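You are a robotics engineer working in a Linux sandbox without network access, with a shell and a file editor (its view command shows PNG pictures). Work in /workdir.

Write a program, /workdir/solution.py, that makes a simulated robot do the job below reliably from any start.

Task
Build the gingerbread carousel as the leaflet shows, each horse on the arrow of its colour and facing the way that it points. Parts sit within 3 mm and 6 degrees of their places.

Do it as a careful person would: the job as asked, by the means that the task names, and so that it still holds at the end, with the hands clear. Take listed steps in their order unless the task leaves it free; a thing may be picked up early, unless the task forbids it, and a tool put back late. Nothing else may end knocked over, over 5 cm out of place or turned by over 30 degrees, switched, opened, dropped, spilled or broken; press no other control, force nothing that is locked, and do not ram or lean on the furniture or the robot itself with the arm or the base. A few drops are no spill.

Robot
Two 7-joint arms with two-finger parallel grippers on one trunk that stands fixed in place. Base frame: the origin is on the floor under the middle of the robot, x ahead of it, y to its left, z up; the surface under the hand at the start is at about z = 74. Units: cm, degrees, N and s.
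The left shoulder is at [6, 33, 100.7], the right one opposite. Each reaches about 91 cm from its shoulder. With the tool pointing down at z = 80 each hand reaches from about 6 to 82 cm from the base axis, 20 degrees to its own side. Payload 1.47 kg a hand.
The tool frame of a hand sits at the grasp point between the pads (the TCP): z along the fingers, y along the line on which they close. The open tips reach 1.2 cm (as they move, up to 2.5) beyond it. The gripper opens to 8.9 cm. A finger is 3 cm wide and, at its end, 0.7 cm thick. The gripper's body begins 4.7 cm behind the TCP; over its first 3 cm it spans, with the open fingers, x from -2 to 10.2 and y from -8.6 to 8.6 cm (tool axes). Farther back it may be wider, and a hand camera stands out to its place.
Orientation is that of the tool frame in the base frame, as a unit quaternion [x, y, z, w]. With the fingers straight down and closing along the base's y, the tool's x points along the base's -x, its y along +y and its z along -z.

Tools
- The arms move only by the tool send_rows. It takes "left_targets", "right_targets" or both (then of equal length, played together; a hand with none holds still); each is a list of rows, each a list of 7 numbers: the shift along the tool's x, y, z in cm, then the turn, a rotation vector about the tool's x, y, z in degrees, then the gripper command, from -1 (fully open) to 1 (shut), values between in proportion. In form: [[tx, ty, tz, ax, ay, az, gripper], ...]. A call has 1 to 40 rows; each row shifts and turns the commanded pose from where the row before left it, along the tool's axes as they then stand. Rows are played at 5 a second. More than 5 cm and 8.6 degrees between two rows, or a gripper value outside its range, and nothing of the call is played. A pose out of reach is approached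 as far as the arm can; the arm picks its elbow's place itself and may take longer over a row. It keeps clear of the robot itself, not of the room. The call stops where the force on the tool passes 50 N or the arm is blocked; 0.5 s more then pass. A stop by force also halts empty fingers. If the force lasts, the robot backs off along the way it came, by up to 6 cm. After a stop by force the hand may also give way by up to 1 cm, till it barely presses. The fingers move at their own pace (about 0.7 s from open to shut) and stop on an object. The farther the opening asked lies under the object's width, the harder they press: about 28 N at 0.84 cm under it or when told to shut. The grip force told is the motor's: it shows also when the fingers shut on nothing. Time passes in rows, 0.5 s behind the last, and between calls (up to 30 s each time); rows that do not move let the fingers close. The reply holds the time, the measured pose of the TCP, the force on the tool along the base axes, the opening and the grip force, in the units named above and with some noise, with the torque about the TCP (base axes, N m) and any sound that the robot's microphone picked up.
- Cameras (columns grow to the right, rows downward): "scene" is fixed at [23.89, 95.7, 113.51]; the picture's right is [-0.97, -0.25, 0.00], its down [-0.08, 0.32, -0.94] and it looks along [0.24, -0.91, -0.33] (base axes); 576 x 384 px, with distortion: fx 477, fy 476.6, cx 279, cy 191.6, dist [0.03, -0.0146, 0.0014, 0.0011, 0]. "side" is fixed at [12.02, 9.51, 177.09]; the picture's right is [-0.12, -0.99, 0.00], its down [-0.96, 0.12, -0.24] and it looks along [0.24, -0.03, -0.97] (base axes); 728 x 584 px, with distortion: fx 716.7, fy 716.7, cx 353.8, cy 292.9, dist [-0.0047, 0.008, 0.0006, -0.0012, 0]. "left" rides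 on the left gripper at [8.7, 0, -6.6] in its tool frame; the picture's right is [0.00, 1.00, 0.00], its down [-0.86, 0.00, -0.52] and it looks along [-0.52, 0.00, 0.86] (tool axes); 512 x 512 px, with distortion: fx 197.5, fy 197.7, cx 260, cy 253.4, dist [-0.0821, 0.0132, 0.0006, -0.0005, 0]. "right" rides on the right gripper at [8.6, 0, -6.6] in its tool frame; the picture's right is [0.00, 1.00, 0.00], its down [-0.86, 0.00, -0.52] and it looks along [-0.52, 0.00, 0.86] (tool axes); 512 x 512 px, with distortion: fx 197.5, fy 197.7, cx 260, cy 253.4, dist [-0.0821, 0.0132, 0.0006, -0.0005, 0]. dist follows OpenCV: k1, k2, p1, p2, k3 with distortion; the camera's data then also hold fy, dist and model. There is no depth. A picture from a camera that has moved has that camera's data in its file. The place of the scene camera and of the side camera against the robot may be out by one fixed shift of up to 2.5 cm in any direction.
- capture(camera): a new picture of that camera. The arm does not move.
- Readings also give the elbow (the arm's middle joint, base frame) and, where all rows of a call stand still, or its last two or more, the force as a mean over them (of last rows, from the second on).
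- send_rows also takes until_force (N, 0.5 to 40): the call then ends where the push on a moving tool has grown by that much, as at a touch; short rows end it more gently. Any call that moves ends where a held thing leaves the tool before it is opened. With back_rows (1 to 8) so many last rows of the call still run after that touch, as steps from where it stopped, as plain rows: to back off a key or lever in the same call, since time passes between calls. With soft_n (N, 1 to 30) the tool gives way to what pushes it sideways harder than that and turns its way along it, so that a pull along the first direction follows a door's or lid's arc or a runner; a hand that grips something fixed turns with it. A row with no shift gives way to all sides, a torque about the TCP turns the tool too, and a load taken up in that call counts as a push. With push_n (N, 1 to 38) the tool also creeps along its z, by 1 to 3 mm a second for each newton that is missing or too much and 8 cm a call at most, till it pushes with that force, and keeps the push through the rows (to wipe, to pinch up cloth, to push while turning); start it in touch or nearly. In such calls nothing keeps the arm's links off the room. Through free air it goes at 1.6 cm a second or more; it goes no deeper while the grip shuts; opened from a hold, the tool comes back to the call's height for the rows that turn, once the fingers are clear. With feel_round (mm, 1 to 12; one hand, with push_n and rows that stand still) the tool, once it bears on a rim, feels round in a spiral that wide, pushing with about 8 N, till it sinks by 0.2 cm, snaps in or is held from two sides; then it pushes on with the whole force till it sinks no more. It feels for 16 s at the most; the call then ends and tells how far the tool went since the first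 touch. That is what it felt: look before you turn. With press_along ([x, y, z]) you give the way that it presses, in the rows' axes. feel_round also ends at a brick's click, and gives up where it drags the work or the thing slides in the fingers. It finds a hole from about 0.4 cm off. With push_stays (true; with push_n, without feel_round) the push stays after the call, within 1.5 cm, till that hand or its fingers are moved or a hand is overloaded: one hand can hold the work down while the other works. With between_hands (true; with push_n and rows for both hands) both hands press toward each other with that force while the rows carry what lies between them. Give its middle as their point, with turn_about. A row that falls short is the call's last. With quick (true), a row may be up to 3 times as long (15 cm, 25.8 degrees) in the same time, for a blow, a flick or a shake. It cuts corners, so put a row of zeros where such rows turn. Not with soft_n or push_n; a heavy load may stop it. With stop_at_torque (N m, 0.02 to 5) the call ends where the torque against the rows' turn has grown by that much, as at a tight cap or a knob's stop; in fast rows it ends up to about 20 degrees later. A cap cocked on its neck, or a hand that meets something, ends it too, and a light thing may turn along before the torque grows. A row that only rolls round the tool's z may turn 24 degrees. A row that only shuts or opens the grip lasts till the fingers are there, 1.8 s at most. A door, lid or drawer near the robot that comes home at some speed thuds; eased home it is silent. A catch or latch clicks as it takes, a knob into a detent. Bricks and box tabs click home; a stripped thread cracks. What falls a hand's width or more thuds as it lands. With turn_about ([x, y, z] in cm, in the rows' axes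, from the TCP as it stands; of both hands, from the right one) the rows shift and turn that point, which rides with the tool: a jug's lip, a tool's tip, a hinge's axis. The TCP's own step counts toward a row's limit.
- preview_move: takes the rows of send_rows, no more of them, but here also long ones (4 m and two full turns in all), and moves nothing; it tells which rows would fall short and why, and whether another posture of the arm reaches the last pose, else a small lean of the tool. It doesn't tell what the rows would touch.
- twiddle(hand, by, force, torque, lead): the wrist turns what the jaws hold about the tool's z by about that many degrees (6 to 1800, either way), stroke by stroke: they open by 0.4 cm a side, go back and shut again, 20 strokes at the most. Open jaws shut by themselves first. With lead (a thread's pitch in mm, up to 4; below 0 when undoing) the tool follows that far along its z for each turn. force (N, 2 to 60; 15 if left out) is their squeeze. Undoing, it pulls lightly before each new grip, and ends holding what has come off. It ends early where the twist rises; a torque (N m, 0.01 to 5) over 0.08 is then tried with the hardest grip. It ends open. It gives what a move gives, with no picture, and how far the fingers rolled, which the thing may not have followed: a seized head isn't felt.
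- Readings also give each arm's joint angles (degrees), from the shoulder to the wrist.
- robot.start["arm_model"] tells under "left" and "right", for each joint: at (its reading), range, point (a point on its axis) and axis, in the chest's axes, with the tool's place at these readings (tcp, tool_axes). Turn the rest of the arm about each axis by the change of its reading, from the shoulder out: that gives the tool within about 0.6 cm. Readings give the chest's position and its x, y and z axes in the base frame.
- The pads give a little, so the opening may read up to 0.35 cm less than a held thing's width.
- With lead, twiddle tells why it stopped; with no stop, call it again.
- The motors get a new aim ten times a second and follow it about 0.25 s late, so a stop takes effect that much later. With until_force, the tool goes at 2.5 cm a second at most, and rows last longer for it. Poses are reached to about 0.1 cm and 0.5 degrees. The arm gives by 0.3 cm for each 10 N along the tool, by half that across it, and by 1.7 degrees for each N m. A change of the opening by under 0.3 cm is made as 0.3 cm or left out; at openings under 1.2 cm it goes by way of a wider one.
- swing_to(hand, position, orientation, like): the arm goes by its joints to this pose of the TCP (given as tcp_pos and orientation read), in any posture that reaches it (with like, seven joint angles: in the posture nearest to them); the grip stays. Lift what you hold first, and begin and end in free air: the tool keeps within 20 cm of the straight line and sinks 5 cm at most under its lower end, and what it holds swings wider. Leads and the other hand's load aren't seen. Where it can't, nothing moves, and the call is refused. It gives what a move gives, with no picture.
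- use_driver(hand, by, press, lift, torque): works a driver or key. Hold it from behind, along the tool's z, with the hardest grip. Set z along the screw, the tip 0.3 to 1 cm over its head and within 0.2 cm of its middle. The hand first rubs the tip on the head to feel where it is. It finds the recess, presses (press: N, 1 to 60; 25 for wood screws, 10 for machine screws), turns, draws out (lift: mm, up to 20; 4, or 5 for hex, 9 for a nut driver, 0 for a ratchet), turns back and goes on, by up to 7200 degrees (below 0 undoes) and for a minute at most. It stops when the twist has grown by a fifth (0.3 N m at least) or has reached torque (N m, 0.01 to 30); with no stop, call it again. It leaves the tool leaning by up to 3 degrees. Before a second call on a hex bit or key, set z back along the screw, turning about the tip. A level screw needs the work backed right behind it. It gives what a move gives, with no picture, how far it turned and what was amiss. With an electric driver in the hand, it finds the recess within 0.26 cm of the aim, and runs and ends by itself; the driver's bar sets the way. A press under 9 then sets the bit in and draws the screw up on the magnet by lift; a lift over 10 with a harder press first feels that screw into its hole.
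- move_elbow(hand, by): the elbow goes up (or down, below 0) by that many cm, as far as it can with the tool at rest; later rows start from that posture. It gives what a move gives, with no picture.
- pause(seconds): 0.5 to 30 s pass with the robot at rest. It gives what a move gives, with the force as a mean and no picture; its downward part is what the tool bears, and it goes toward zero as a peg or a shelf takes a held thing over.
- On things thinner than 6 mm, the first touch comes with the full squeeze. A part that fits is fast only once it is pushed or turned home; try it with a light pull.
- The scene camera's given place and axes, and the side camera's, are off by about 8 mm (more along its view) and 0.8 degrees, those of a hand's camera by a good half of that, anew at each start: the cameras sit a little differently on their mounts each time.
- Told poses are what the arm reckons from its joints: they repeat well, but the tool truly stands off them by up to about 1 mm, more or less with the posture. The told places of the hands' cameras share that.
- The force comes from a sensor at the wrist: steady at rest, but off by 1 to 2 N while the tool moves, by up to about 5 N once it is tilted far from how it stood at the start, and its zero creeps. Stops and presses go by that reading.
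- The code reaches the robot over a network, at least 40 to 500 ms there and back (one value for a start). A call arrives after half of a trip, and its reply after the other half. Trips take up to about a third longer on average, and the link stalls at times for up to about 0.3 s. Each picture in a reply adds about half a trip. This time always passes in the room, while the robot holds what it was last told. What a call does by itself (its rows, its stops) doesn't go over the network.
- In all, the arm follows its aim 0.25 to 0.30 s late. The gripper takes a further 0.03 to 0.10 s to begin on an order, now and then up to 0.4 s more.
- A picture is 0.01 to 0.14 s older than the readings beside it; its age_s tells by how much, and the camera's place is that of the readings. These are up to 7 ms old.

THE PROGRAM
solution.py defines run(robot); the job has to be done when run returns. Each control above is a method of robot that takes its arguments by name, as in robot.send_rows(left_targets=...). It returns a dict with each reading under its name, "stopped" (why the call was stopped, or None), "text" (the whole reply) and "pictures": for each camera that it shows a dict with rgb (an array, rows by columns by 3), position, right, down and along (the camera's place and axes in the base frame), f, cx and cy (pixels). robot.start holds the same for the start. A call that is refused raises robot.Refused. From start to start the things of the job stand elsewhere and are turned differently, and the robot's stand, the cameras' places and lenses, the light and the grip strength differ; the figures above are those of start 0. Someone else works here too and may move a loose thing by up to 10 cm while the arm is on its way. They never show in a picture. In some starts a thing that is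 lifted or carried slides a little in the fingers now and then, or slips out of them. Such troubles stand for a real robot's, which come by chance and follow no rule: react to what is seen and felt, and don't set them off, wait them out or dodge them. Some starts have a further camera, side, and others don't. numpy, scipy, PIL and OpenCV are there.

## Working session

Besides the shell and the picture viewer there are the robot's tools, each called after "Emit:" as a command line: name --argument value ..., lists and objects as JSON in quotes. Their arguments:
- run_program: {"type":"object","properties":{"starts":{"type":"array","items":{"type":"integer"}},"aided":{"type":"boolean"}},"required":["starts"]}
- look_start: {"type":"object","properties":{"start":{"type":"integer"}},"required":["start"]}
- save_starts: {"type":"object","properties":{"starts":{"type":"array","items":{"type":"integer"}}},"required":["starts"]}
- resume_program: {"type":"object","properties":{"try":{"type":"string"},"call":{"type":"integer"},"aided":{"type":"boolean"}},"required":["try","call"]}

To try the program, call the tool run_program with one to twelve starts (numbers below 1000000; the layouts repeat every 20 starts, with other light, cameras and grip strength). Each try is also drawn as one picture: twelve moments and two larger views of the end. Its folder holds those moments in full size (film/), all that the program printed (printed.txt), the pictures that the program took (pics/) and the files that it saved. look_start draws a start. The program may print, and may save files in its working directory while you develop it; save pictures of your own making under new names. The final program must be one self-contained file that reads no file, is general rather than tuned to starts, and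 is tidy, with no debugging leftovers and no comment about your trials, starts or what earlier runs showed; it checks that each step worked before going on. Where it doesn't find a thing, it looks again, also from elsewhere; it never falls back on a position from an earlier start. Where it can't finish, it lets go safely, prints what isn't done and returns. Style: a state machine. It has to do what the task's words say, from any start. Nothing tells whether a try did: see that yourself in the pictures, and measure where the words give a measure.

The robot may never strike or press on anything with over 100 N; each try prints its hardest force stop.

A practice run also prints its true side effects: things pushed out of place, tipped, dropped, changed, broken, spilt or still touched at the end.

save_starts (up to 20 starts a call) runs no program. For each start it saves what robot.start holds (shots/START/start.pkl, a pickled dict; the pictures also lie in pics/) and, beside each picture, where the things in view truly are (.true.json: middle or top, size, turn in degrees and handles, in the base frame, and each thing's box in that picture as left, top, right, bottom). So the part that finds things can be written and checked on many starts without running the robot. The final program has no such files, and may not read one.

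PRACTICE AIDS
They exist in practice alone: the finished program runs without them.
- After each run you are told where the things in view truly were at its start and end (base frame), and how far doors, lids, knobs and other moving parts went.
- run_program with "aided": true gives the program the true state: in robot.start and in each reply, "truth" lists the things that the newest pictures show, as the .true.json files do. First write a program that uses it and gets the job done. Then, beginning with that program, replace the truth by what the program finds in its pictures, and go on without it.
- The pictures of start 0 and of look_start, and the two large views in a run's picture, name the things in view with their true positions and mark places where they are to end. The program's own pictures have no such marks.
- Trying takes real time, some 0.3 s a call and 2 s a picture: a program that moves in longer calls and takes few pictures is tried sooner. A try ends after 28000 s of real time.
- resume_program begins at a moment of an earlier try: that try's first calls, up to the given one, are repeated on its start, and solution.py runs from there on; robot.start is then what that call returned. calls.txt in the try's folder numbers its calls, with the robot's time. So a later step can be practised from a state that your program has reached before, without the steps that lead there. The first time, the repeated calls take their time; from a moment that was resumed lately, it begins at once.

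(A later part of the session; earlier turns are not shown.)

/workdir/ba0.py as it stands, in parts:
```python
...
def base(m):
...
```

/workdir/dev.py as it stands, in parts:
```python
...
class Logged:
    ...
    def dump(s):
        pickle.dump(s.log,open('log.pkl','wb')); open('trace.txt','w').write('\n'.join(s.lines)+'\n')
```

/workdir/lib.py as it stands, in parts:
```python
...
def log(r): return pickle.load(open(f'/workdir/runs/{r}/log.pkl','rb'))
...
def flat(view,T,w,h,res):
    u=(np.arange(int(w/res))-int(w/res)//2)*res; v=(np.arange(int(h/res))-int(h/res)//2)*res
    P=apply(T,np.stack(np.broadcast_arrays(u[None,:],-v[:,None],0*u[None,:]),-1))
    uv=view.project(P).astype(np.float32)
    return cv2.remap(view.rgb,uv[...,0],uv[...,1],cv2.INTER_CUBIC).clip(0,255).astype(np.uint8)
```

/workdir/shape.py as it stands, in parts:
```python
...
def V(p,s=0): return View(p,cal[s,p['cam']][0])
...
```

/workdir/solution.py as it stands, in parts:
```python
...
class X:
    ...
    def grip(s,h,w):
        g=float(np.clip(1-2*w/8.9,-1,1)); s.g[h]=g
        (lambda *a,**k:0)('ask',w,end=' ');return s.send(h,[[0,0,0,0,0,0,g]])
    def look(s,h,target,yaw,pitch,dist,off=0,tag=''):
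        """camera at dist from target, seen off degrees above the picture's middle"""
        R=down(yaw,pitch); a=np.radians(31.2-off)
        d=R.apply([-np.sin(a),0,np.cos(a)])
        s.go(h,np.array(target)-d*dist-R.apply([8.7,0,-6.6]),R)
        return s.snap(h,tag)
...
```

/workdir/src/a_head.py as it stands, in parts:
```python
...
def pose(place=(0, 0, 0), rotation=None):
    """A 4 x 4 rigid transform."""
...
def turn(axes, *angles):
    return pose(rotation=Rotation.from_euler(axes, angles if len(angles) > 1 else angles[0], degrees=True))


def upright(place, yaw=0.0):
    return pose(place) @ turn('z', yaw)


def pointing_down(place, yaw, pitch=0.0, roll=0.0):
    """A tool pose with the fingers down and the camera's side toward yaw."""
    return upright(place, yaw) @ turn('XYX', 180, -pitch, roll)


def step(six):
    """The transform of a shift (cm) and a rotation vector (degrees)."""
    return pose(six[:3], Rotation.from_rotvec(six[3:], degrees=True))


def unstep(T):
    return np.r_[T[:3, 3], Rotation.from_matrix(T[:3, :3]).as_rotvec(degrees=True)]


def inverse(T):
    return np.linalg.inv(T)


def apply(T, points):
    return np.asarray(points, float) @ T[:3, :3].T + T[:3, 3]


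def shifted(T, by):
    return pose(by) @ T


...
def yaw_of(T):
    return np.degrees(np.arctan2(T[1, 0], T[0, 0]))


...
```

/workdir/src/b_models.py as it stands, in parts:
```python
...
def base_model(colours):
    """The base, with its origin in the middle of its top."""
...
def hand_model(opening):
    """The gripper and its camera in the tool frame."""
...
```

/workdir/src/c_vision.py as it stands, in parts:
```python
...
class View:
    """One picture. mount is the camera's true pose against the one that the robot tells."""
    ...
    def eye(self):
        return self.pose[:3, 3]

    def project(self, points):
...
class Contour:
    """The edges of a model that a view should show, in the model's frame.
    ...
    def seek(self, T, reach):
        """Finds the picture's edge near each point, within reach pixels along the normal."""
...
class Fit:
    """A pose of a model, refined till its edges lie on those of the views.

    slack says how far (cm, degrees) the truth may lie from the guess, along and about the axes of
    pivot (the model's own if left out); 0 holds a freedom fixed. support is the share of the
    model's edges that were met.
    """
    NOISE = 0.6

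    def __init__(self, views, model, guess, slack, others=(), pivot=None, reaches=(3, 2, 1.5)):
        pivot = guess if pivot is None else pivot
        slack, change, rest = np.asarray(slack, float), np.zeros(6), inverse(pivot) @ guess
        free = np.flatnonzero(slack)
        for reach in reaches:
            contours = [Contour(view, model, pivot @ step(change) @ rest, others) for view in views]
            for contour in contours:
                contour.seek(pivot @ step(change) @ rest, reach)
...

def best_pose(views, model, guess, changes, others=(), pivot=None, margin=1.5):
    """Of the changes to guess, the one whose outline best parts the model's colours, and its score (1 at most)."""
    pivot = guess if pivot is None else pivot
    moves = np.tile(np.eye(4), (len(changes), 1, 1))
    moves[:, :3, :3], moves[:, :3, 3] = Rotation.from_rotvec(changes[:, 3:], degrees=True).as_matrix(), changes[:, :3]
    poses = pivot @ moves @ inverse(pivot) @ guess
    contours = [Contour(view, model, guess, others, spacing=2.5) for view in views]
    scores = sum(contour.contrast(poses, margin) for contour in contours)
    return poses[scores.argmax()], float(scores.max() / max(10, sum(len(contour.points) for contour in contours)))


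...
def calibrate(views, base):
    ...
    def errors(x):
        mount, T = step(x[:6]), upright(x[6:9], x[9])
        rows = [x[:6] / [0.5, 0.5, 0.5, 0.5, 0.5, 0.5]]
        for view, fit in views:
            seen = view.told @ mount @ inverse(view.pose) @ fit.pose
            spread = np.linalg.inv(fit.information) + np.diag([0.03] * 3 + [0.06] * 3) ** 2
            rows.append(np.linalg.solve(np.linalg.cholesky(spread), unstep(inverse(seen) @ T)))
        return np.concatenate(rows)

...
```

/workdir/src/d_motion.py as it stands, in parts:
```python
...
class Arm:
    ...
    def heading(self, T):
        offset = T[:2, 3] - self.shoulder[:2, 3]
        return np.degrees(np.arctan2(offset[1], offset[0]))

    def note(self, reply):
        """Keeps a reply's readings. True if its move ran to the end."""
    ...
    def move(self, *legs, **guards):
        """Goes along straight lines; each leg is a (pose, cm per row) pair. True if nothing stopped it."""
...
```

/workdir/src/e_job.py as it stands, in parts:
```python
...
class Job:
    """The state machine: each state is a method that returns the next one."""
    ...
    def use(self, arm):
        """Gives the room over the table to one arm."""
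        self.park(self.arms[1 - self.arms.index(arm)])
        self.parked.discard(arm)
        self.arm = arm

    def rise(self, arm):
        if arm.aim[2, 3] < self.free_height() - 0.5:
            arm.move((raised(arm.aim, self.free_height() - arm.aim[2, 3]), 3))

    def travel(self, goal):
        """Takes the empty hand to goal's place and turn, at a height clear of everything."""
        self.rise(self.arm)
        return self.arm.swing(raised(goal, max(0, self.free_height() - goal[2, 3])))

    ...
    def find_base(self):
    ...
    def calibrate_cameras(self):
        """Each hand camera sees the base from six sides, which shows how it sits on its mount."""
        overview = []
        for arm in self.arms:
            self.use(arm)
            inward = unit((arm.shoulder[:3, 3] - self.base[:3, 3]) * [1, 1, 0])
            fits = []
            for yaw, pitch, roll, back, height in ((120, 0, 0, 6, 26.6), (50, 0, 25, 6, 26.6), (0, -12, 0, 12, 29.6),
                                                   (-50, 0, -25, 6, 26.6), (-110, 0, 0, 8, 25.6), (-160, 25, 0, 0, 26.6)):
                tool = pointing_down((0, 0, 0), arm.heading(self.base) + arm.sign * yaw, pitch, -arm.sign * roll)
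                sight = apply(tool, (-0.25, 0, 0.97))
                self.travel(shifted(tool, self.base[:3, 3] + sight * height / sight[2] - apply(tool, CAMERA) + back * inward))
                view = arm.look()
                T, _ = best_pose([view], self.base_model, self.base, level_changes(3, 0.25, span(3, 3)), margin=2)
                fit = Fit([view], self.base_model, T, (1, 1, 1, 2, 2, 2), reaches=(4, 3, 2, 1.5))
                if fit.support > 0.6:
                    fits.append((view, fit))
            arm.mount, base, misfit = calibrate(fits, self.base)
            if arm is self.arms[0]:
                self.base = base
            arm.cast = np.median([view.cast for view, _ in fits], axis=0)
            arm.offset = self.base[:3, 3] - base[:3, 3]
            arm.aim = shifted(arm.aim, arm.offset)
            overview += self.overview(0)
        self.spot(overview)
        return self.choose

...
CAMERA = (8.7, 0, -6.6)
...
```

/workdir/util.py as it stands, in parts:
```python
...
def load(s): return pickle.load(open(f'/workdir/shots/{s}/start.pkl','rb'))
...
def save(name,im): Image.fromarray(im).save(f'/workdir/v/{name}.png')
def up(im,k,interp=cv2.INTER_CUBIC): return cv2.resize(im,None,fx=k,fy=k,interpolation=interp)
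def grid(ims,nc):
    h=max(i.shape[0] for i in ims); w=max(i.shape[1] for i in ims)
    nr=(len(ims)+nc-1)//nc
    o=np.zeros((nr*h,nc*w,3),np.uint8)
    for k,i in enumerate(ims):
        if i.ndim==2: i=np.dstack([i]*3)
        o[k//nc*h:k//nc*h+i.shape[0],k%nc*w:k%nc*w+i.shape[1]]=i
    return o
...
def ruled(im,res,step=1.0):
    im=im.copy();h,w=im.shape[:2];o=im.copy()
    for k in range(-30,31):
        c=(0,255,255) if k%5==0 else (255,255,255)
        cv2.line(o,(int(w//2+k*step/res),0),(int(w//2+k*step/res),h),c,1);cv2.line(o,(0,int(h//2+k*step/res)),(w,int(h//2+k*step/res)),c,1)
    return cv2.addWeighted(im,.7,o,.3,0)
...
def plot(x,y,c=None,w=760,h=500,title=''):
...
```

View /workdir/v/a.png

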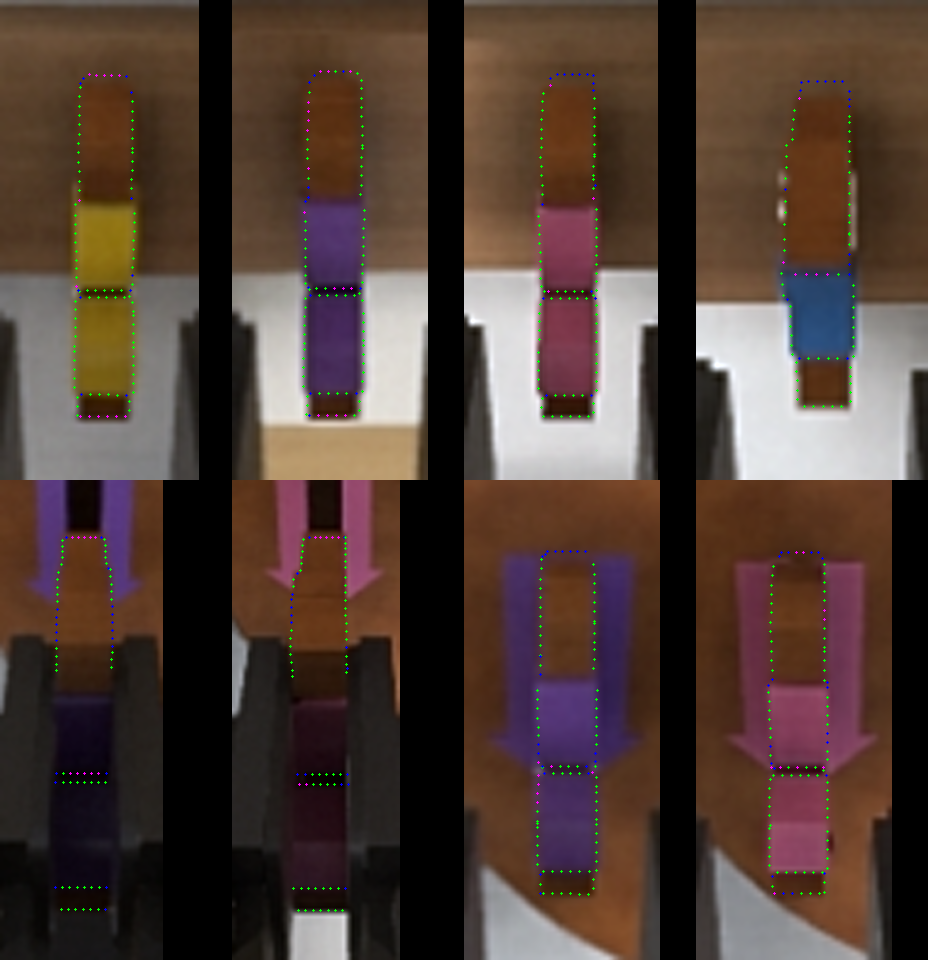

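```bash
cd /workdir && cat > t2.py <<'E'
from shape import *
ims=[]
for p in (L4[3],L4[4],L4[5],L3[26],L3[28],L3[29]):
    v=V(p); rd=p['read']; print(v.eye, v.pose[:3,2], rd['right_tcp_pos'],rd['right_orientation'])
    ims.append(v.rgb.clip(0,255).astype(np.uint8))
save('a',grid(ims,3))
E
python t2.py
```

```text
[ 43.959   8.446 102.148] [-0.002 -0.961  0.275] [43.99, -8.03, 104.0] [1.0, 0.001, 0.0, -0.001]
[ 43.958   8.476 102.138] [-0.001 -0.961  0.276] [44.05, -7.94, 104.06] [0.866, 0.499, 0.001, -0.002]
[ 43.969   8.456 102.148] [-0.002 -0.961  0.275] [44.0, -8.02, 103.98] [0.705, 0.709, -0.001, 0.002]
[ 43.878  10.241 105.106] [ 0.    -1.     0.013] [44.07, -8.08, 103.98] [1.0, 0.0, 0.002, 0.001]
[ 43.878  10.241 105.106] [ 0.    -1.     0.014] [44.06, -8.05, 104.04] [0.939, 0.343, 0.002, 0.0]
[ 43.878  10.241 105.106] [ 0.    -1.     0.013] [44.03, -8.09, 104.01] [0.706, 0.708, 0.001, 0.001]
```

View /workdir/v/a.png

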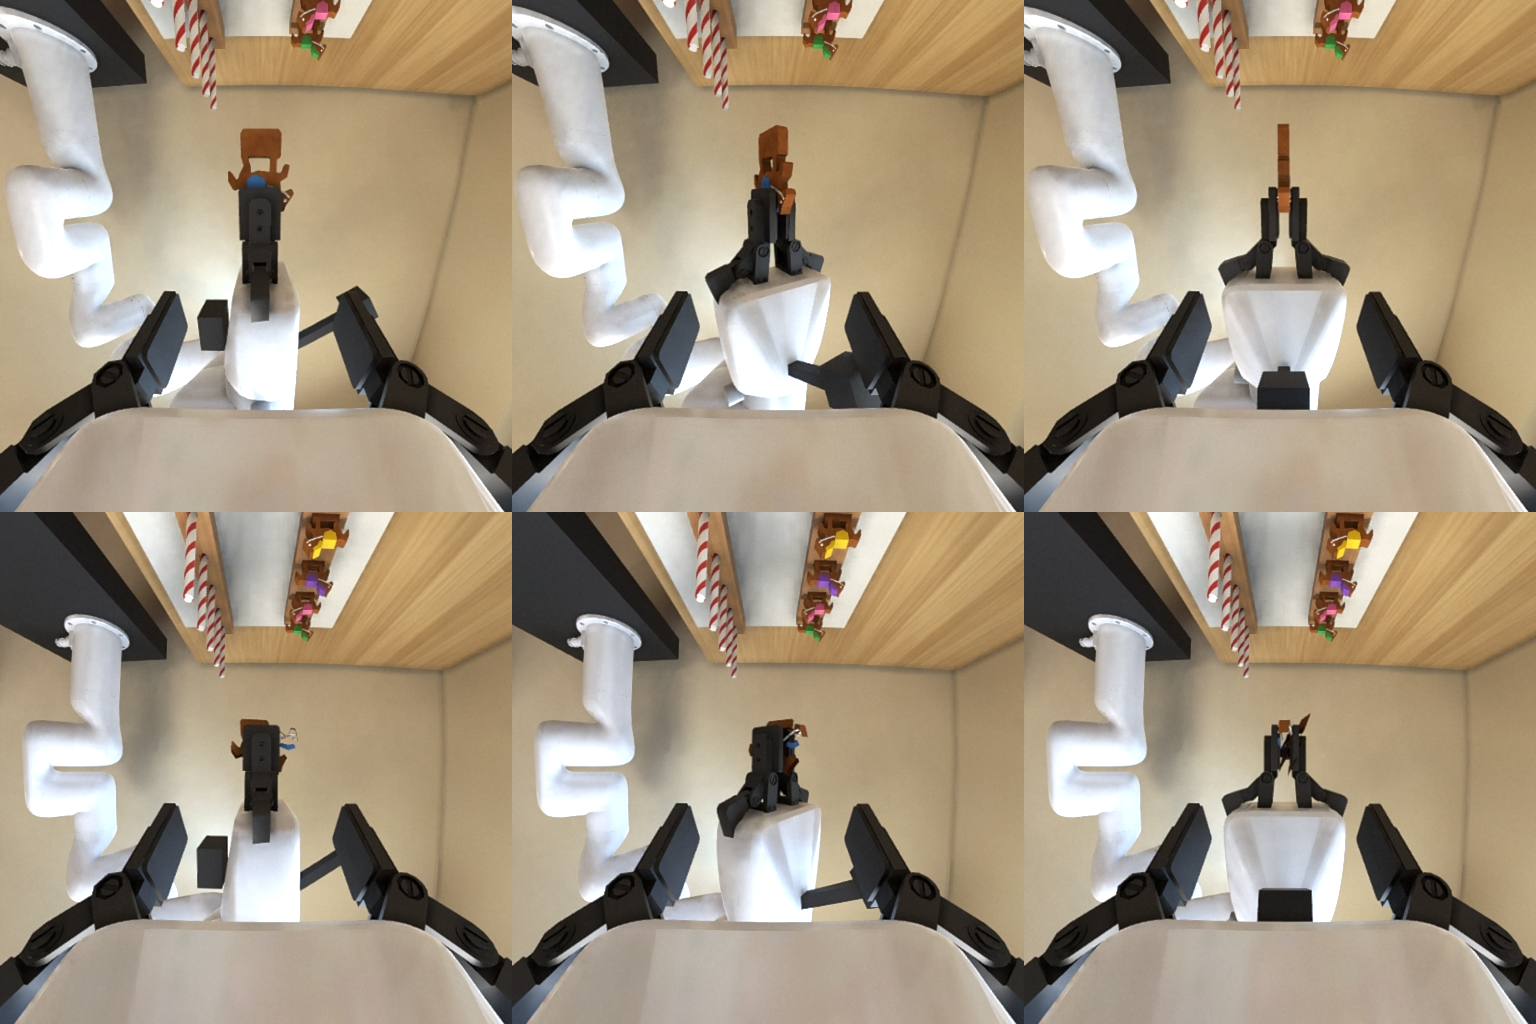

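```bash
cd /workdir && ls runs/011_start0 runs/012_start0 runs/013_start0; tail -25 runs/011_start0/solution.py; tail -22 runs/012_start0/solution.py; python - <<'E'
from lib import *
from util import plot
R=np.load('runs/013_start0/res.npy'); print(R.shape); print(R[:30])
save('a',grid([plot(R[:,7],R[:,9],R[:,0],title='ask vs F (stick 1.0), colour wide'),plot((R[:,0]-R[:,7])[R[:,9]<12],R[R[:,9]<12,9],R[R[:,9]<12,7],title='wide-ask vs F'),plot(R[:,0],R[:,1]-R[:,0],title='free: reading-ask'),plot(R[:,7],R[:,12],R[:,9],title='time')],2))
E
```

```text
runs/011_start0:
calls.txt
film
film.png
pics
printed.txt
res.txt
solution.py

runs/012_start0:
calls.txt
film
film.png
pics
printed.txt
res.txt
solution.py

runs/013_start0:
calls.txt
film
film.png
pics
printed.txt
res.npy
solution.py
text.txt
    a=np.arctan2(c[1]-g[1],c[0]-g[0])-np.arctan2(54.9,-17.5)
    def W(dx,dy): return (B+Rot.from_euler('z',a).apply([dx,dy,0]))[:2]
    D=down(np.degrees(a)); h='right'
    G=lambda w,d=0:[[0,0,d,0,0,0,1-2*w/8.9]]
    out=[]
    def S(rows):
        r=x.r.send_rows(right_targets=rows); x.last=r; return r
    def seq(w,wide,mode=0):
        if mode==0: S(G(wide)); t=x.last['t']; r=S(G(w))
        if mode==1: t=x.last['t']; r=S(G(wide)+G(w))
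        return '%.1f>%.3f:%.2f/%.1f/%.1fs'%(wide,w,r['right_opening'],r['right_grip_force'],r['t']-t)
    x.grip('right',2.5)
    x.swing('right',[*W(-11.5,-21.6),96],D)
    out.append('air '+' '.join(seq(w,2.0,1) for w in np.arange(0.9,0.54,-0.025)))
    x.grip('right',2.5); x.go('right',[*W(-11.5,-21.6),86.8])
    rng=np.random.default_rng(0)
    asks=np.arange(0.9,0.59,-0.025)
    for wide,mode in [(2.0,0),(2.0,1),(2.0,1)]:
        res={w:seq(w,wide,mode) for w in rng.permutation(asks)}
        out.append(f'stick mode {mode} '+' '.join(res[w] for w in asks))
    for off in (0.1,0.2,0.3,-0.15):
        x.grip('right',2.0); x.go('right',[*W(-11.5,-21.6+off),86.8])
        out.append(f'off {off} '+' '.join(seq(w,2.0,m) for w in (0.8,0.75,0.7) for m in (0,1)))
    x.grip('right',2.5); x.go('right',[*W(-11.5,-21.6),98])
    open('res.txt','w').write('\n'.join(out))
        r=x.r.send_rows(right_targets=rows); x.last=r; return r
    def seq(w,wide,mode=0):
        if mode==0: S(G(wide)); t=x.last['t']; r=S(G(w))
        if mode==1: t=x.last['t']; r=S(G(wide)+G(w))
        return '%.3f:%.2f/%.1f%s'%(w,r['right_opening'],r['right_grip_force'],'X' if 'crash' in r['text'] else '')
    x.grip('right',2.0)
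    x.swing('right',[*W(3,-17.6),92],D)
    k=0
    def at(z,dx,dy): x.grip('right',2.0); x.go('right',[*W(3+dx,-17.6-5.2*k+dy),z])
    at(81.3,0,0)
    for z,dx,dy,mode in [(81.3,0,0,1),(81.3,0,0,0),(81.6,0,0,0),(81.6,0,0.12,0),(81.6,0,-0.12,0),(81.3,0,0.12,0),(80.5,0,0,0),(82.4,0,0,0),(81.3,0,0.25,0),(79.5,0,0,0)]:
        at(z,dx,dy); o=[]
        for w in (0.76,0.74,0.72,0.70,0.78,0.70):
            o.append(seq(w,2.0,mode))
            if 'X' in o[-1]:
                x.grip('right',2.0); p=x.cmd['right'][0]; x.go('right',[p[0],p[1],88]); k+=1
                if k==5: break
                at(88,0,0); at(z,dx,dy)
        out.append(f'horse {k} z {z} dx {dx} dy {dy} mode {mode} '+' '.join(o))
        if k==5: break
    x.grip('right',2.5)
    open('res.txt','w').write('\n'.join(out))
(220, 14)
[[ 1.919  1.88   0.1    4.88   0.1    1.3    0.     0.7    1.     5.4    3.89   5.2    1.2    0.   ]
 [ 1.293  1.24   0.1    4.28   0.1    1.8    0.     0.606  1.    16.4    3.84   7.3    1.2    0.   ]
 [ 2.104  2.08   0.2    5.12   0.     1.3    0.     0.938  1.     0.4    3.96   1.     1.2    0.   ]
 [ 1.887  1.88   0.1    4.84   0.1    1.2    0.     0.87   1.     4.1    3.96   2.2    1.2    0.   ]
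 [ 1.821  1.84   0.     4.84   0.1    1.2    0.     0.946  1.     1.5    3.96   1.2    1.2    0.   ]
 [ 2.107  2.08   0.     5.08   0.     1.3    0.     0.601  1.     9.9    3.84   8.1    1.2    0.   ]
 [ 2.15   2.11   0.     5.12   0.     1.2    0.     0.612  1.    17.7    3.84   5.6    1.8    0.   ]
 [ 2.016  1.99   0.     5.04   0.     1.2    0.     0.665  1.     9.8    3.89   6.6    1.2    0.   ]
 [ 2.156  2.11   0.     5.16   0.1    1.2    0.     0.8    1.     3.2    3.92   4.6    1.2    0.   ]
 [ 1.565  1.56   0.1    4.6    0.     1.3    0.     0.756  1.     5.6    3.92   3.6    1.2    0.   ]
 [ 1.28   1.24   0.1    4.32   0.     1.     0.     0.646  1.    17.4    3.84   6.6    1.3    0.   ]
 [ 1.954  1.99   0.     4.92   0.1    1.2    0.     0.839  1.     4.4    3.92   2.8    1.2    0.   ]
 [ 1.896  1.84   0.1    4.92   0.1    1.2    0.     0.742  1.     6.3    3.89   3.8    1.2    0.   ]
 [ 2.297  2.33   0.1    5.28   0.     1.2    0.     0.963  1.     2.7    4.     0.6    1.3    0.   ]
 [ 1.97   1.96   0.1    4.99   0.     1.2    0.     0.841  1.     5.8    3.92   3.7    1.2    0.   ]
 [ 1.973  1.92   0.1    4.99   0.     1.2    0.     0.744  1.     6.5    3.89   5.     1.3    0.   ]
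 [ 1.392  1.32   0.     4.37   0.1    1.2    0.     0.867  1.     2.9    3.96   2.1    1.2    0.   ]
 [ 1.802  1.76   0.     4.84   0.     1.2    0.     0.715  1.     5.8    3.89   4.4    1.2    0.   ]
 [ 1.76   1.73   0.     4.75   0.     1.3    0.     0.929  1.     2.1    3.96   2.3    1.2    0.   ]
 [ 2.231  2.28   0.1    5.24   0.1    1.7    0.     0.732  1.     5.9    3.92   4.2    1.2    0.   ]
 [ 1.85   1.84   0.     4.88   0.     1.2    0.     0.719  1.     7.4    3.89   5.4    1.2    0.   ]
 [ 1.874  1.84   0.1    4.84   0.1    1.3    0.     0.725  1.     8.2    3.92   4.3    1.2    0.   ]
 [ 1.661  1.63   0.2    4.68   0.     1.2    0.     0.929  1.     2.9    3.96   1.8    1.2    0.   ]
 [ 1.489  1.48   0.     4.44   0.1    1.2    0.     0.831  1.     6.2    3.96   2.6    1.2    0.   ]
 [ 1.338  1.32   0.     4.32   0.     1.3    0.     0.908  1.     2.1    3.96   0.7    1.2    0.   ]
 [ 2.076  2.08   0.1    5.08   0.1    1.2    0.     0.689  1.    16.8    3.89   5.3    1.2    0.   ]
 [ 2.17   2.21   0.1    5.16   0.     1.3    0.     0.622  1.     9.5    3.84   5.8    1.7    0.   ]
 [ 1.603  1.6    0.     4.63   0.     1.3    0.     0.656  1.     7.8    3.89   6.1    1.2    0.   ]
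 [ 1.723  1.73   0.1    4.75   0.1    1.2    0.     0.895  1.     3.5    3.96   2.4    1.3    0.   ]
 [ 1.492  1.48   0.1    4.51   0.1    1.2    0.     0.619  1.    10.5    3.89   6.4    1.2    0.   ]]
```

View /workdir/v/a.png

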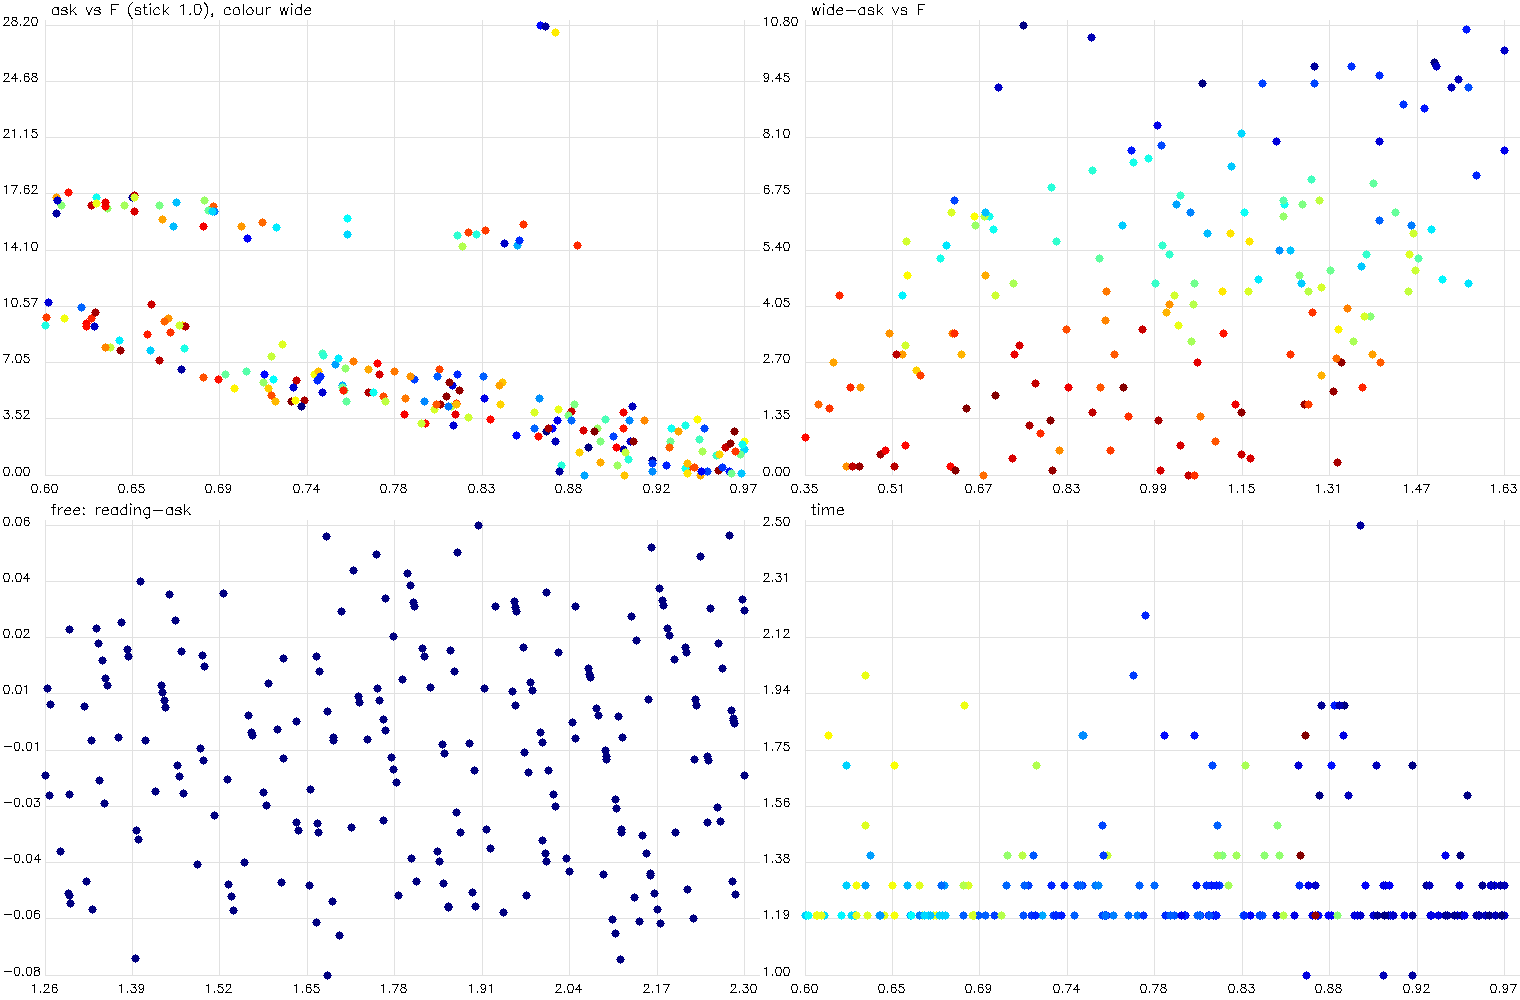

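```bash
cd /workdir && python - <<'E'
import re
s=open('src/c_vision.py').read()
old=s[s.index('    NOISE = 0.6\n'):s.index('def best_pose')]
new='''    NOISE, SWELL = 0.6, 0.04    # the scatter of edges (pixels), and how much too fat or thin (cm) a model may be

    def __init__(self, views, model, guess, slack, others=(), pivot=None, reaches=(3, 2, 1.5)):
        pivot = guess if pivot is None else pivot
        slack, change, rest = np.r_[slack, self.SWELL], np.zeros(7), inverse(pivot) @ guess
        free = np.flatnonzero(slack)
        for reach in reaches:
            contours = [Contour(view, model, pivot @ step(change[:6]) @ rest, others) for view in views]
            for contour in contours:
                contour.seek(pivot @ step(change[:6]) @ rest, reach)
            weight = np.concatenate([contour.weight for contour in contours])

            def errors(x):
                return np.concatenate([contour.errors(pivot @ step(x[:6]) @ rest) + x[6] / contour.pixel for contour in contours])

            for scale in (reach / 2, reach / 3, reach / 4, reach / 4):
                error = errors(change)
                slope = np.array([errors(change + 0.01 * np.eye(7)[k]) - error for k in free]).T / 0.01
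                trust = weight / (1 + (error / scale) ** 2) / self.NOISE ** 2
                information = slope.T @ (slope * trust[:, None]) + np.diag(slack[free] ** -2)
                change[free] -= np.linalg.solve(information, slope.T @ (trust * error) + change[free] / slack[free] ** 2)
        self.pose, self.change, self.contours, self.count = pivot @ step(change[:6]) @ rest, change, contours, len(weight)
        self.spread = np.linalg.inv(information)[:-1, :-1]
        self.support = float(np.sum(np.sqrt(weight) * (abs(errors(change)) < 0.8)) / max(self.count, 12))


'''
s=s.replace(old,new).replace("spread = np.linalg.inv(fit.information) + np.diag","spread = fit.spread + np.diag")
open('src/c_vision.py','w').write(s)
s=open('src/e_job.py').read()
old=s[s.index("            fits = []\n"):s.index("                view = arm.look()\n                T, _ = best_pose([view], self.base_model")]
new='''            stations, fits = [], []
            for yaw, pitch, roll, back, height in ((120, 0, 0, 6, 26.6), (50, 0, 25, 6, 26.6), (0, -12, 0, 12, 29.6),
                                                   (-50, 0, -25, 6, 26.6), (-110, 0, 0, 8, 25.6), (-160, 25, 0, 0, 26.6)):
                tool = pointing_down((0, 0, 0), arm.heading(self.base) + arm.sign * yaw, pitch, -arm.sign * roll)
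                sight = apply(tool, (-0.25, 0, 0.97))
                stations.append(shifted(tool, self.base[:3, 3] + sight * height / sight[2] - apply(tool, CAMERA) + back * inward))
            stations += [pointing_down(self.base[:3, 3] + (0, 0, 8), arm.heading(self.base) + arm.sign * yaw) @ pose((-2, 0, 0)) for yaw in (-100, 60)]
            for station in stations:
                self.travel(station)
                if arm.aim[2, 3] > station[2, 3] + 0.1:
                    arm.move((station, 2.5))
'''
s=s.replace(old,new)
open('src/e_job.py','w').write(s)
E
cat > x1.py <<'E'
def experiment(job,r):
    job.find_base(); r.tag='cal'; job.calibrate_cameras()
    r.log[-1]['ctx']=dict(mounts={a.side:(a.mount,a.offset) for a in job.arms},base=job.base)
    arm=job.arms[0]; job.use(arm); B=job.base
    H=B@upright((3,-17.6,-2.4),0); y0=yaw_of(H)
    def at(dx,dy,z,yaw,pitch=0): return pointing_down(apply(H,(dx,dy,z)),y0+yaw,pitch)
    r.tag='side'
    job.travel(at(0,0,5,90))
    for dx,dy,z in((0,0,8),(0,0,5),(0,2,5),(0,3,3.5)):
        arm.move((at(dx,dy,z,90),1.5)); arm.look()
    arm.move((at(0,0,11,90),1.5))
    for yaw in (60,120): 
        arm.move((at(0,0,9,yaw),1.5)); arm.look()
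    for yaw in (0,180):
        r.tag=f'edge {yaw}'
        job.travel(at(0,0,12,yaw)); arm.asked=3
        for dx,z in((-8,12),(0,14),(0,9.8),(-4,9.8),(-8,9.8),(0,9.8),(0,7),(0,5.5)):
            arm.move((at(dx*(1 if yaw==0 else -1),0,z,yaw),1.5)); arm.look()
        r.tag=f'feel {yaw}'
        rng=np.random.default_rng(1)
        for k in range(24):
            wide=rng.uniform(1.3,1.6); ask=0.815
            arm.note(r.send_rows(right_targets=[[0,0,0,0,0,0,1-2*w/8.9] for w in (wide,ask)]))
        arm.asked=ask; arm.look(); arm.grip(3)
    job.rise(arm)
E
cat > devx.py <<'E'
import traceback
def run(robot):
    r=Logged(robot); job=Job(r)
    try: experiment(job,r)
    except BaseException:
        r.lines.append(traceback.format_exc()); raise
    finally:
        r.dump(); print('real',round(time.time()-r.t0),'s')
E
cat src/*.py dev.py x1.py devx.py > solution.py; python -m pyflakes solution.py
```

```text
python3.13: No module named pyflakes
```

Emit:
run_program --starts '[5]'

```text
start 5: the program ran to its end; ended at 236 s after 154 calls; force stops 0; side effects: none; picture: runs/014_start5/film.png
truly, at the start (base frame, cm): gingerbread base middle [48.5, 10.4, 76.9], turned -91.0 degrees; pink gingerbread horse middle [51.2, -22.8, 79.0], turned 179.0 degrees; blue gingerbread horse middle [51.3, -7.2, 79.0], turned -1.0 degrees; green gingerbread horse middle [51.1, -28.0, 79.0], turned -1.0 degrees; yellow gingerbread horse middle [51.2, -12.4, 79.0], turned 179.0 degrees; purple gingerbread horse middle [51.2, -17.6, 79.0], turned -1.0 degrees; wafer column middle [34.1, 27.0, 80.8], turned -91.0 degrees; candy stick middle [36.8, -11.1, 82.6], turned -91.0 degrees; gumdrop middle [31.8, 21.0, 76.5], turned -91.0 degrees; candy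 stick middle [36.7, -15.7, 82.6], turned -91.0 degrees; gumdrop middle [31.8, 15.8, 76.5], turned -91.0 degrees; candy stick middle [36.7, -20.3, 82.6], turned -91.0 degrees; gumdrop middle [31.8, 10.6, 76.5], turned -91.0 degrees; candy stick middle [36.6, -24.9, 82.6], turned -91.0 degrees; gumdrop middle [31.7, 5.4, 76.5], turned -91.0 degrees; candy stick middle [36.6, -29.5, 82.6], turned -91.0 degrees
truly, at the end (base frame, cm): gingerbread base middle [48.5, 10.4, 76.9], turned -91.0 degrees; pink gingerbread horse middle [51.2, -22.8, 79.0], turned 179.0 degrees; blue gingerbread horse middle [51.3, -7.2, 79.0], turned 0.0 degrees; green gingerbread horse middle [51.1, -28.0, 79.0], turned -1.0 degrees; yellow gingerbread horse middle [51.2, -12.4, 79.0], turned 179.0 degrees; purple gingerbread horse middle [51.2, -17.6, 79.0], turned -1.0 degrees; wafer column middle [34.1, 27.0, 80.8], turned -91.0 degrees; candy stick middle [36.8, -11.1, 82.6], turned -91.0 degrees; gumdrop middle [31.8, 21.0, 76.5], turned -91.0 degrees; candy stick middle [36.7, -15.7, 82.6], turned -91.0 degrees; gumdrop middle [31.8, 15.8, 76.5], turned -91.0 degrees; candy stick middle [36.7, -20.3, 82.6], turned -91.0 degrees; gumdrop middle [31.8, 10.6, 76.5], turned -91.0 degrees; candy stick middle [36.6, -24.9, 82.6], turned -91.0 degrees; gumdrop middle [31.7, 5.4, 76.5], turned -91.0 degrees; candy stick middle [36.6, -29.5, 82.6], turned -91.0 degrees
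real 394 s
```

```bash
cd /workdir; grep feel runs/014_start5/trace.txt | awk '{print $(NF-1),$NF}' | tr '\n' ' '; cat > t.py <<'E'
from lib import *
def setup(run):
    L=log(run); ctx=[p['ctx'] for p in L if 'ctx' in p]; M=ctx[-1]['mounts']
    def VW(p):
        c=p['cam']; v=View(p,*M[c]); rd=p['read']
        v.tool=pose(rd[c+'_tcp_pos']+M[c][1],Rotation.from_quat(rd[c+'_orientation'])); v.others=[(hand_model(rd[c+'_opening']),v.tool)]; return v
    return L,ctx[0]['base'],M,VW
if __name__=='__main__':
  L,base,M,VW=setup('014_start5'); print(base[:3,3],yaw_of(base),{k:(unstep(v[0]),v[1]) for k,v in M.items()})
  BM=base_model(ARROW_COLOURS)
  for i,p in enumerate(L):
    v=VW(p)
    if p['tag']=='cal' and i%10<8:
        f=Fit([v],BM,base,(1,1,1,0,0,1)); print(i,p['cam'],f.change,round(f.support,2))
  H=base@upright((3,-17.6,-2.4),0); ims=[]
  from util import ruled
  for i,p in enumerate(L):
    if p['tag']=='side':
        print(i); im=flat(VW(p),H@pose((0,.42,3))@turn('x',90),7,7,.012); ims.append(ruled(im,.012,.5))
  save('a',grid(ims,3))
E
python t.py
```

```text
o0.87 g2.4 o0.87 g0.1 o0.87 g0.9 o0.87 g3.1 o0.87 g0.1 o0.87 g1.3 o0.87 g2.9 o0.87 g0.1 o0.87 g1.6 o0.87 g2.9 o0.87 g0.1 o0.87 g1.6 o0.87 g2.2 o0.87 g0.1 o0.87 g0.5 o0.87 g2.8 o0.87 g0.1 o0.87 g1.5 o0.87 g2.7 o0.93 g0.1 o0.87 g0.9 o0.87 g2.8 o0.87 g0.1 o0.87 g0.7 o2.97 g0.1 o0.87 g2.8 o0.93 g0.1 o0.87 g1.1 o0.87 g2.1 o0.87 g3.4 o0.93 g0.1 o0.87 g0.8 o0.87 g3.1 o0.87 g2.9 o0.93 g0.1 o0.87 g0.6 o0.87 g2.2 o0.87 g3.2 o0.93 g0.1 o0.87 g0.7 o0.87 g2.2 o0.87 g2.5 o0.93 g0.0 o0.87 g0.4 o0.87 g2.5 o0.87 g2.8 o0.87 g0.2 o0.87 g2.3 o0.87 g3.8 o2.97 g0.1 o2.97 g0.1 [48.551 10.314 78.51 ] -0.4970950642871122 {'right': (array([-0.074, -0.008,  0.016, -0.131, -0.145, -0.796]), array([0., 0., 0.])), 'left': (array([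 0.193,  0.11 , -0.245,  0.532, -0.725, -0.078]), array([ 0.068, -0.042,  0.086]))}
0 right [-0.002  0.002  0.003  0.     0.     0.031 -0.012] 0.95
1 right [ 0.03   0.028 -0.052  0.     0.     0.011 -0.019] 0.96
2 right [ 0.011 -0.051 -0.086  0.     0.    -0.025 -0.011] 0.96
3 right [-0.022  0.031 -0.013  0.     0.     0.027 -0.015] 0.97
4 right [-0.041 -0.026 -0.022  0.     0.    -0.042 -0.012] 0.97
5 right [ 0.006  0.01   0.055  0.     0.     0.019 -0.019] 0.95
6 right [ 0.014  0.013  0.143  0.     0.    -0.016 -0.01 ] 0.97
7 right [-0.005 -0.001  0.016  0.     0.     0.012 -0.008] 0.97
10 left [ 0.024  0.011  0.04   0.     0.    -0.031 -0.009] 0.96
11 left [ 0.074  0.035  0.04   0.     0.     0.061 -0.012] 0.96
12 left [-0.03  -0.004 -0.008  0.     0.     0.127 -0.01 ] 0.97
13 left [-0.002  0.007 -0.032  0.     0.     0.158 -0.014] 0.95
14 left [-0.008 -0.015  0.015  0.     0.     0.068 -0.01 ] 0.96
15 left [-0.01  -0.047  0.067  0.     0.     0.083 -0.013] 0.96
16 left [-0.008  0.005 -0.011  0.     0.     0.024 -0.009] 0.98
17 left [-0.039  0.014 -0.078  0.     0.    -0.007 -0.006] 0.98
20
21
22
23
24
25
```

View /workdir/v/a.png

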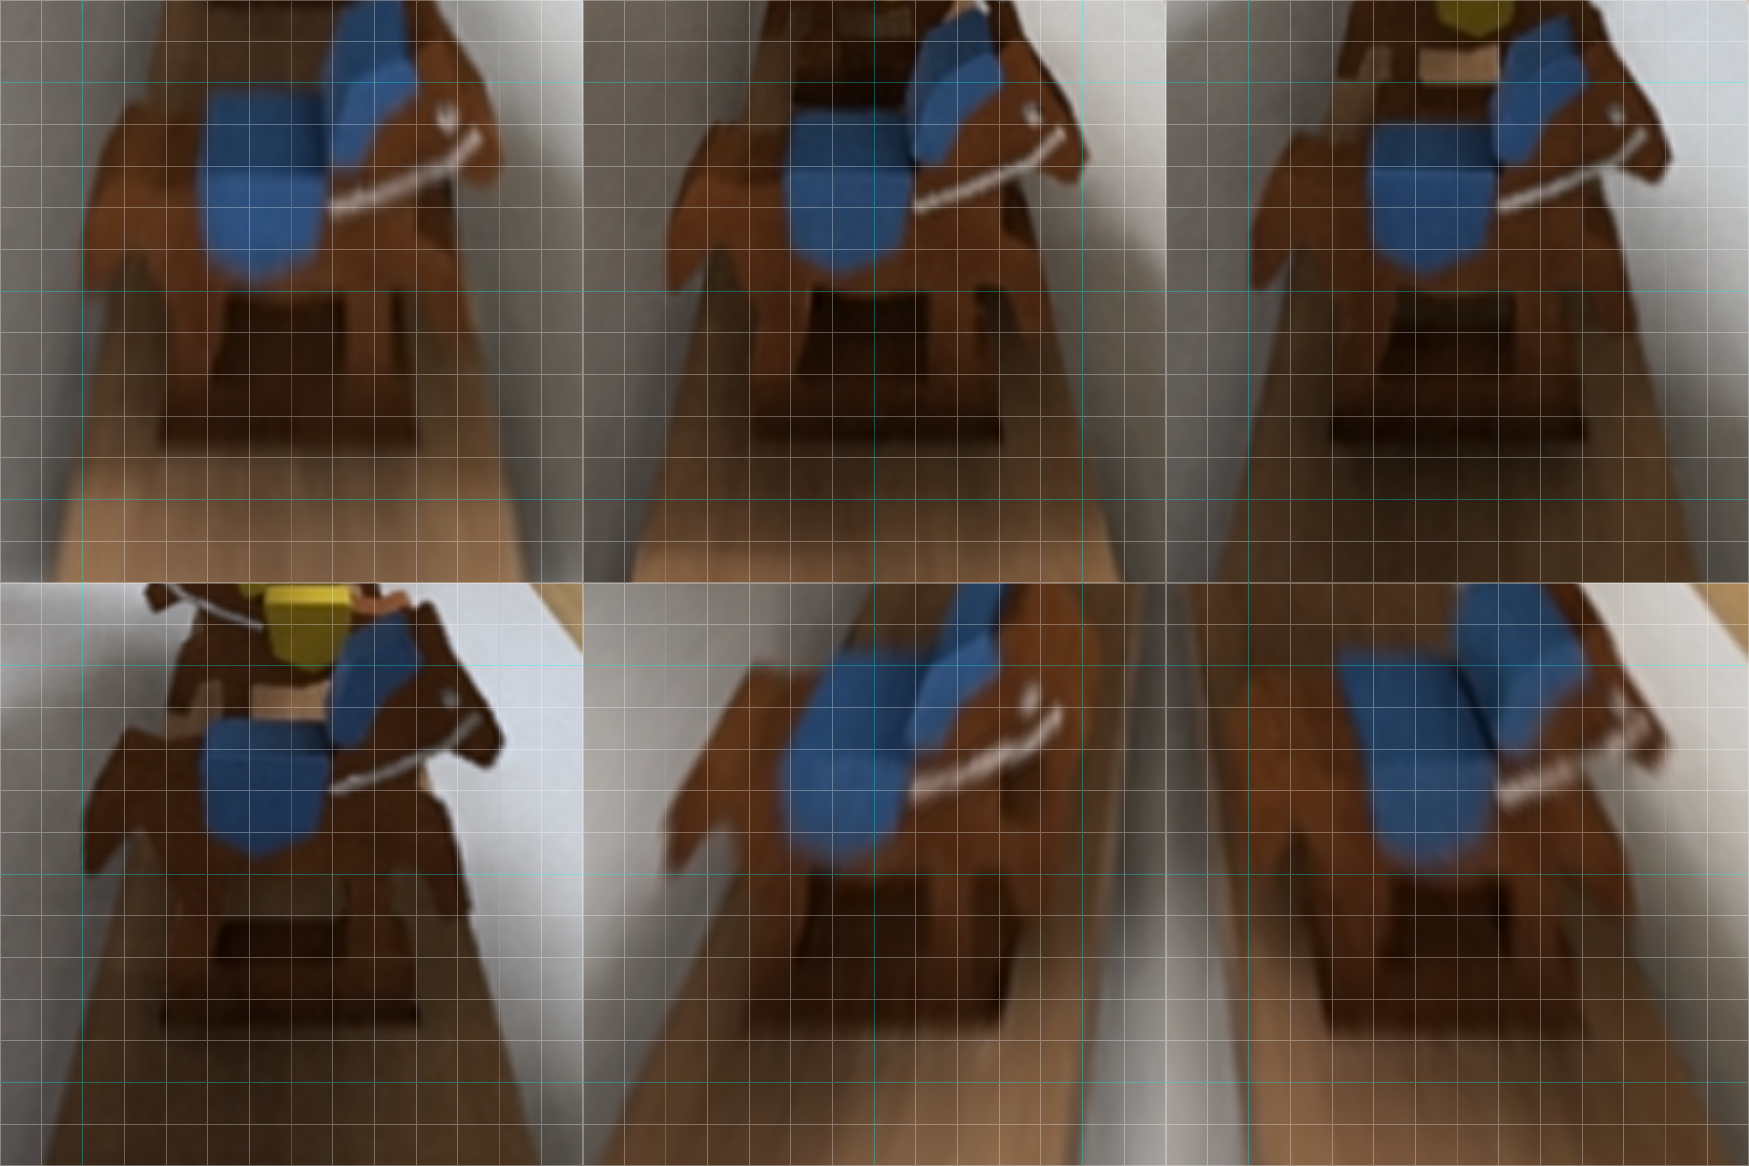

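```bash
cd /workdir && cat > t2.py <<'E'
from t import *
from util import ruled
L,base,M,VW=setup('014_start5'); H=base@upright((3,-17.6,-2.4),0); ims=[]
for i in (21,23):
    im=flat(VW(L[i]),H@pose((0,.42,3.5))@turn('x',90),6,6,1/150); im=(255*(im/200.).clip(0,1)**.55).astype(np.uint8); ims.append(ruled(im,1/150,.5))
save('a',grid(ims,2))
ims=[]
for i in range(26,44):
    v=VW(L[i]); uv=v.project(apply(H,(0,0,4))).astype(int); c=np.clip(uv,70,440)
    ims.append(up((255*(v.rgb[c[1]-70:c[1]+70,c[0]-25:c[0]+25]/230).clip(0,1)**.7).astype(np.uint8),4))
save('b',grid(ims,9))
E
python t2.py
```

```text
(no output)
```

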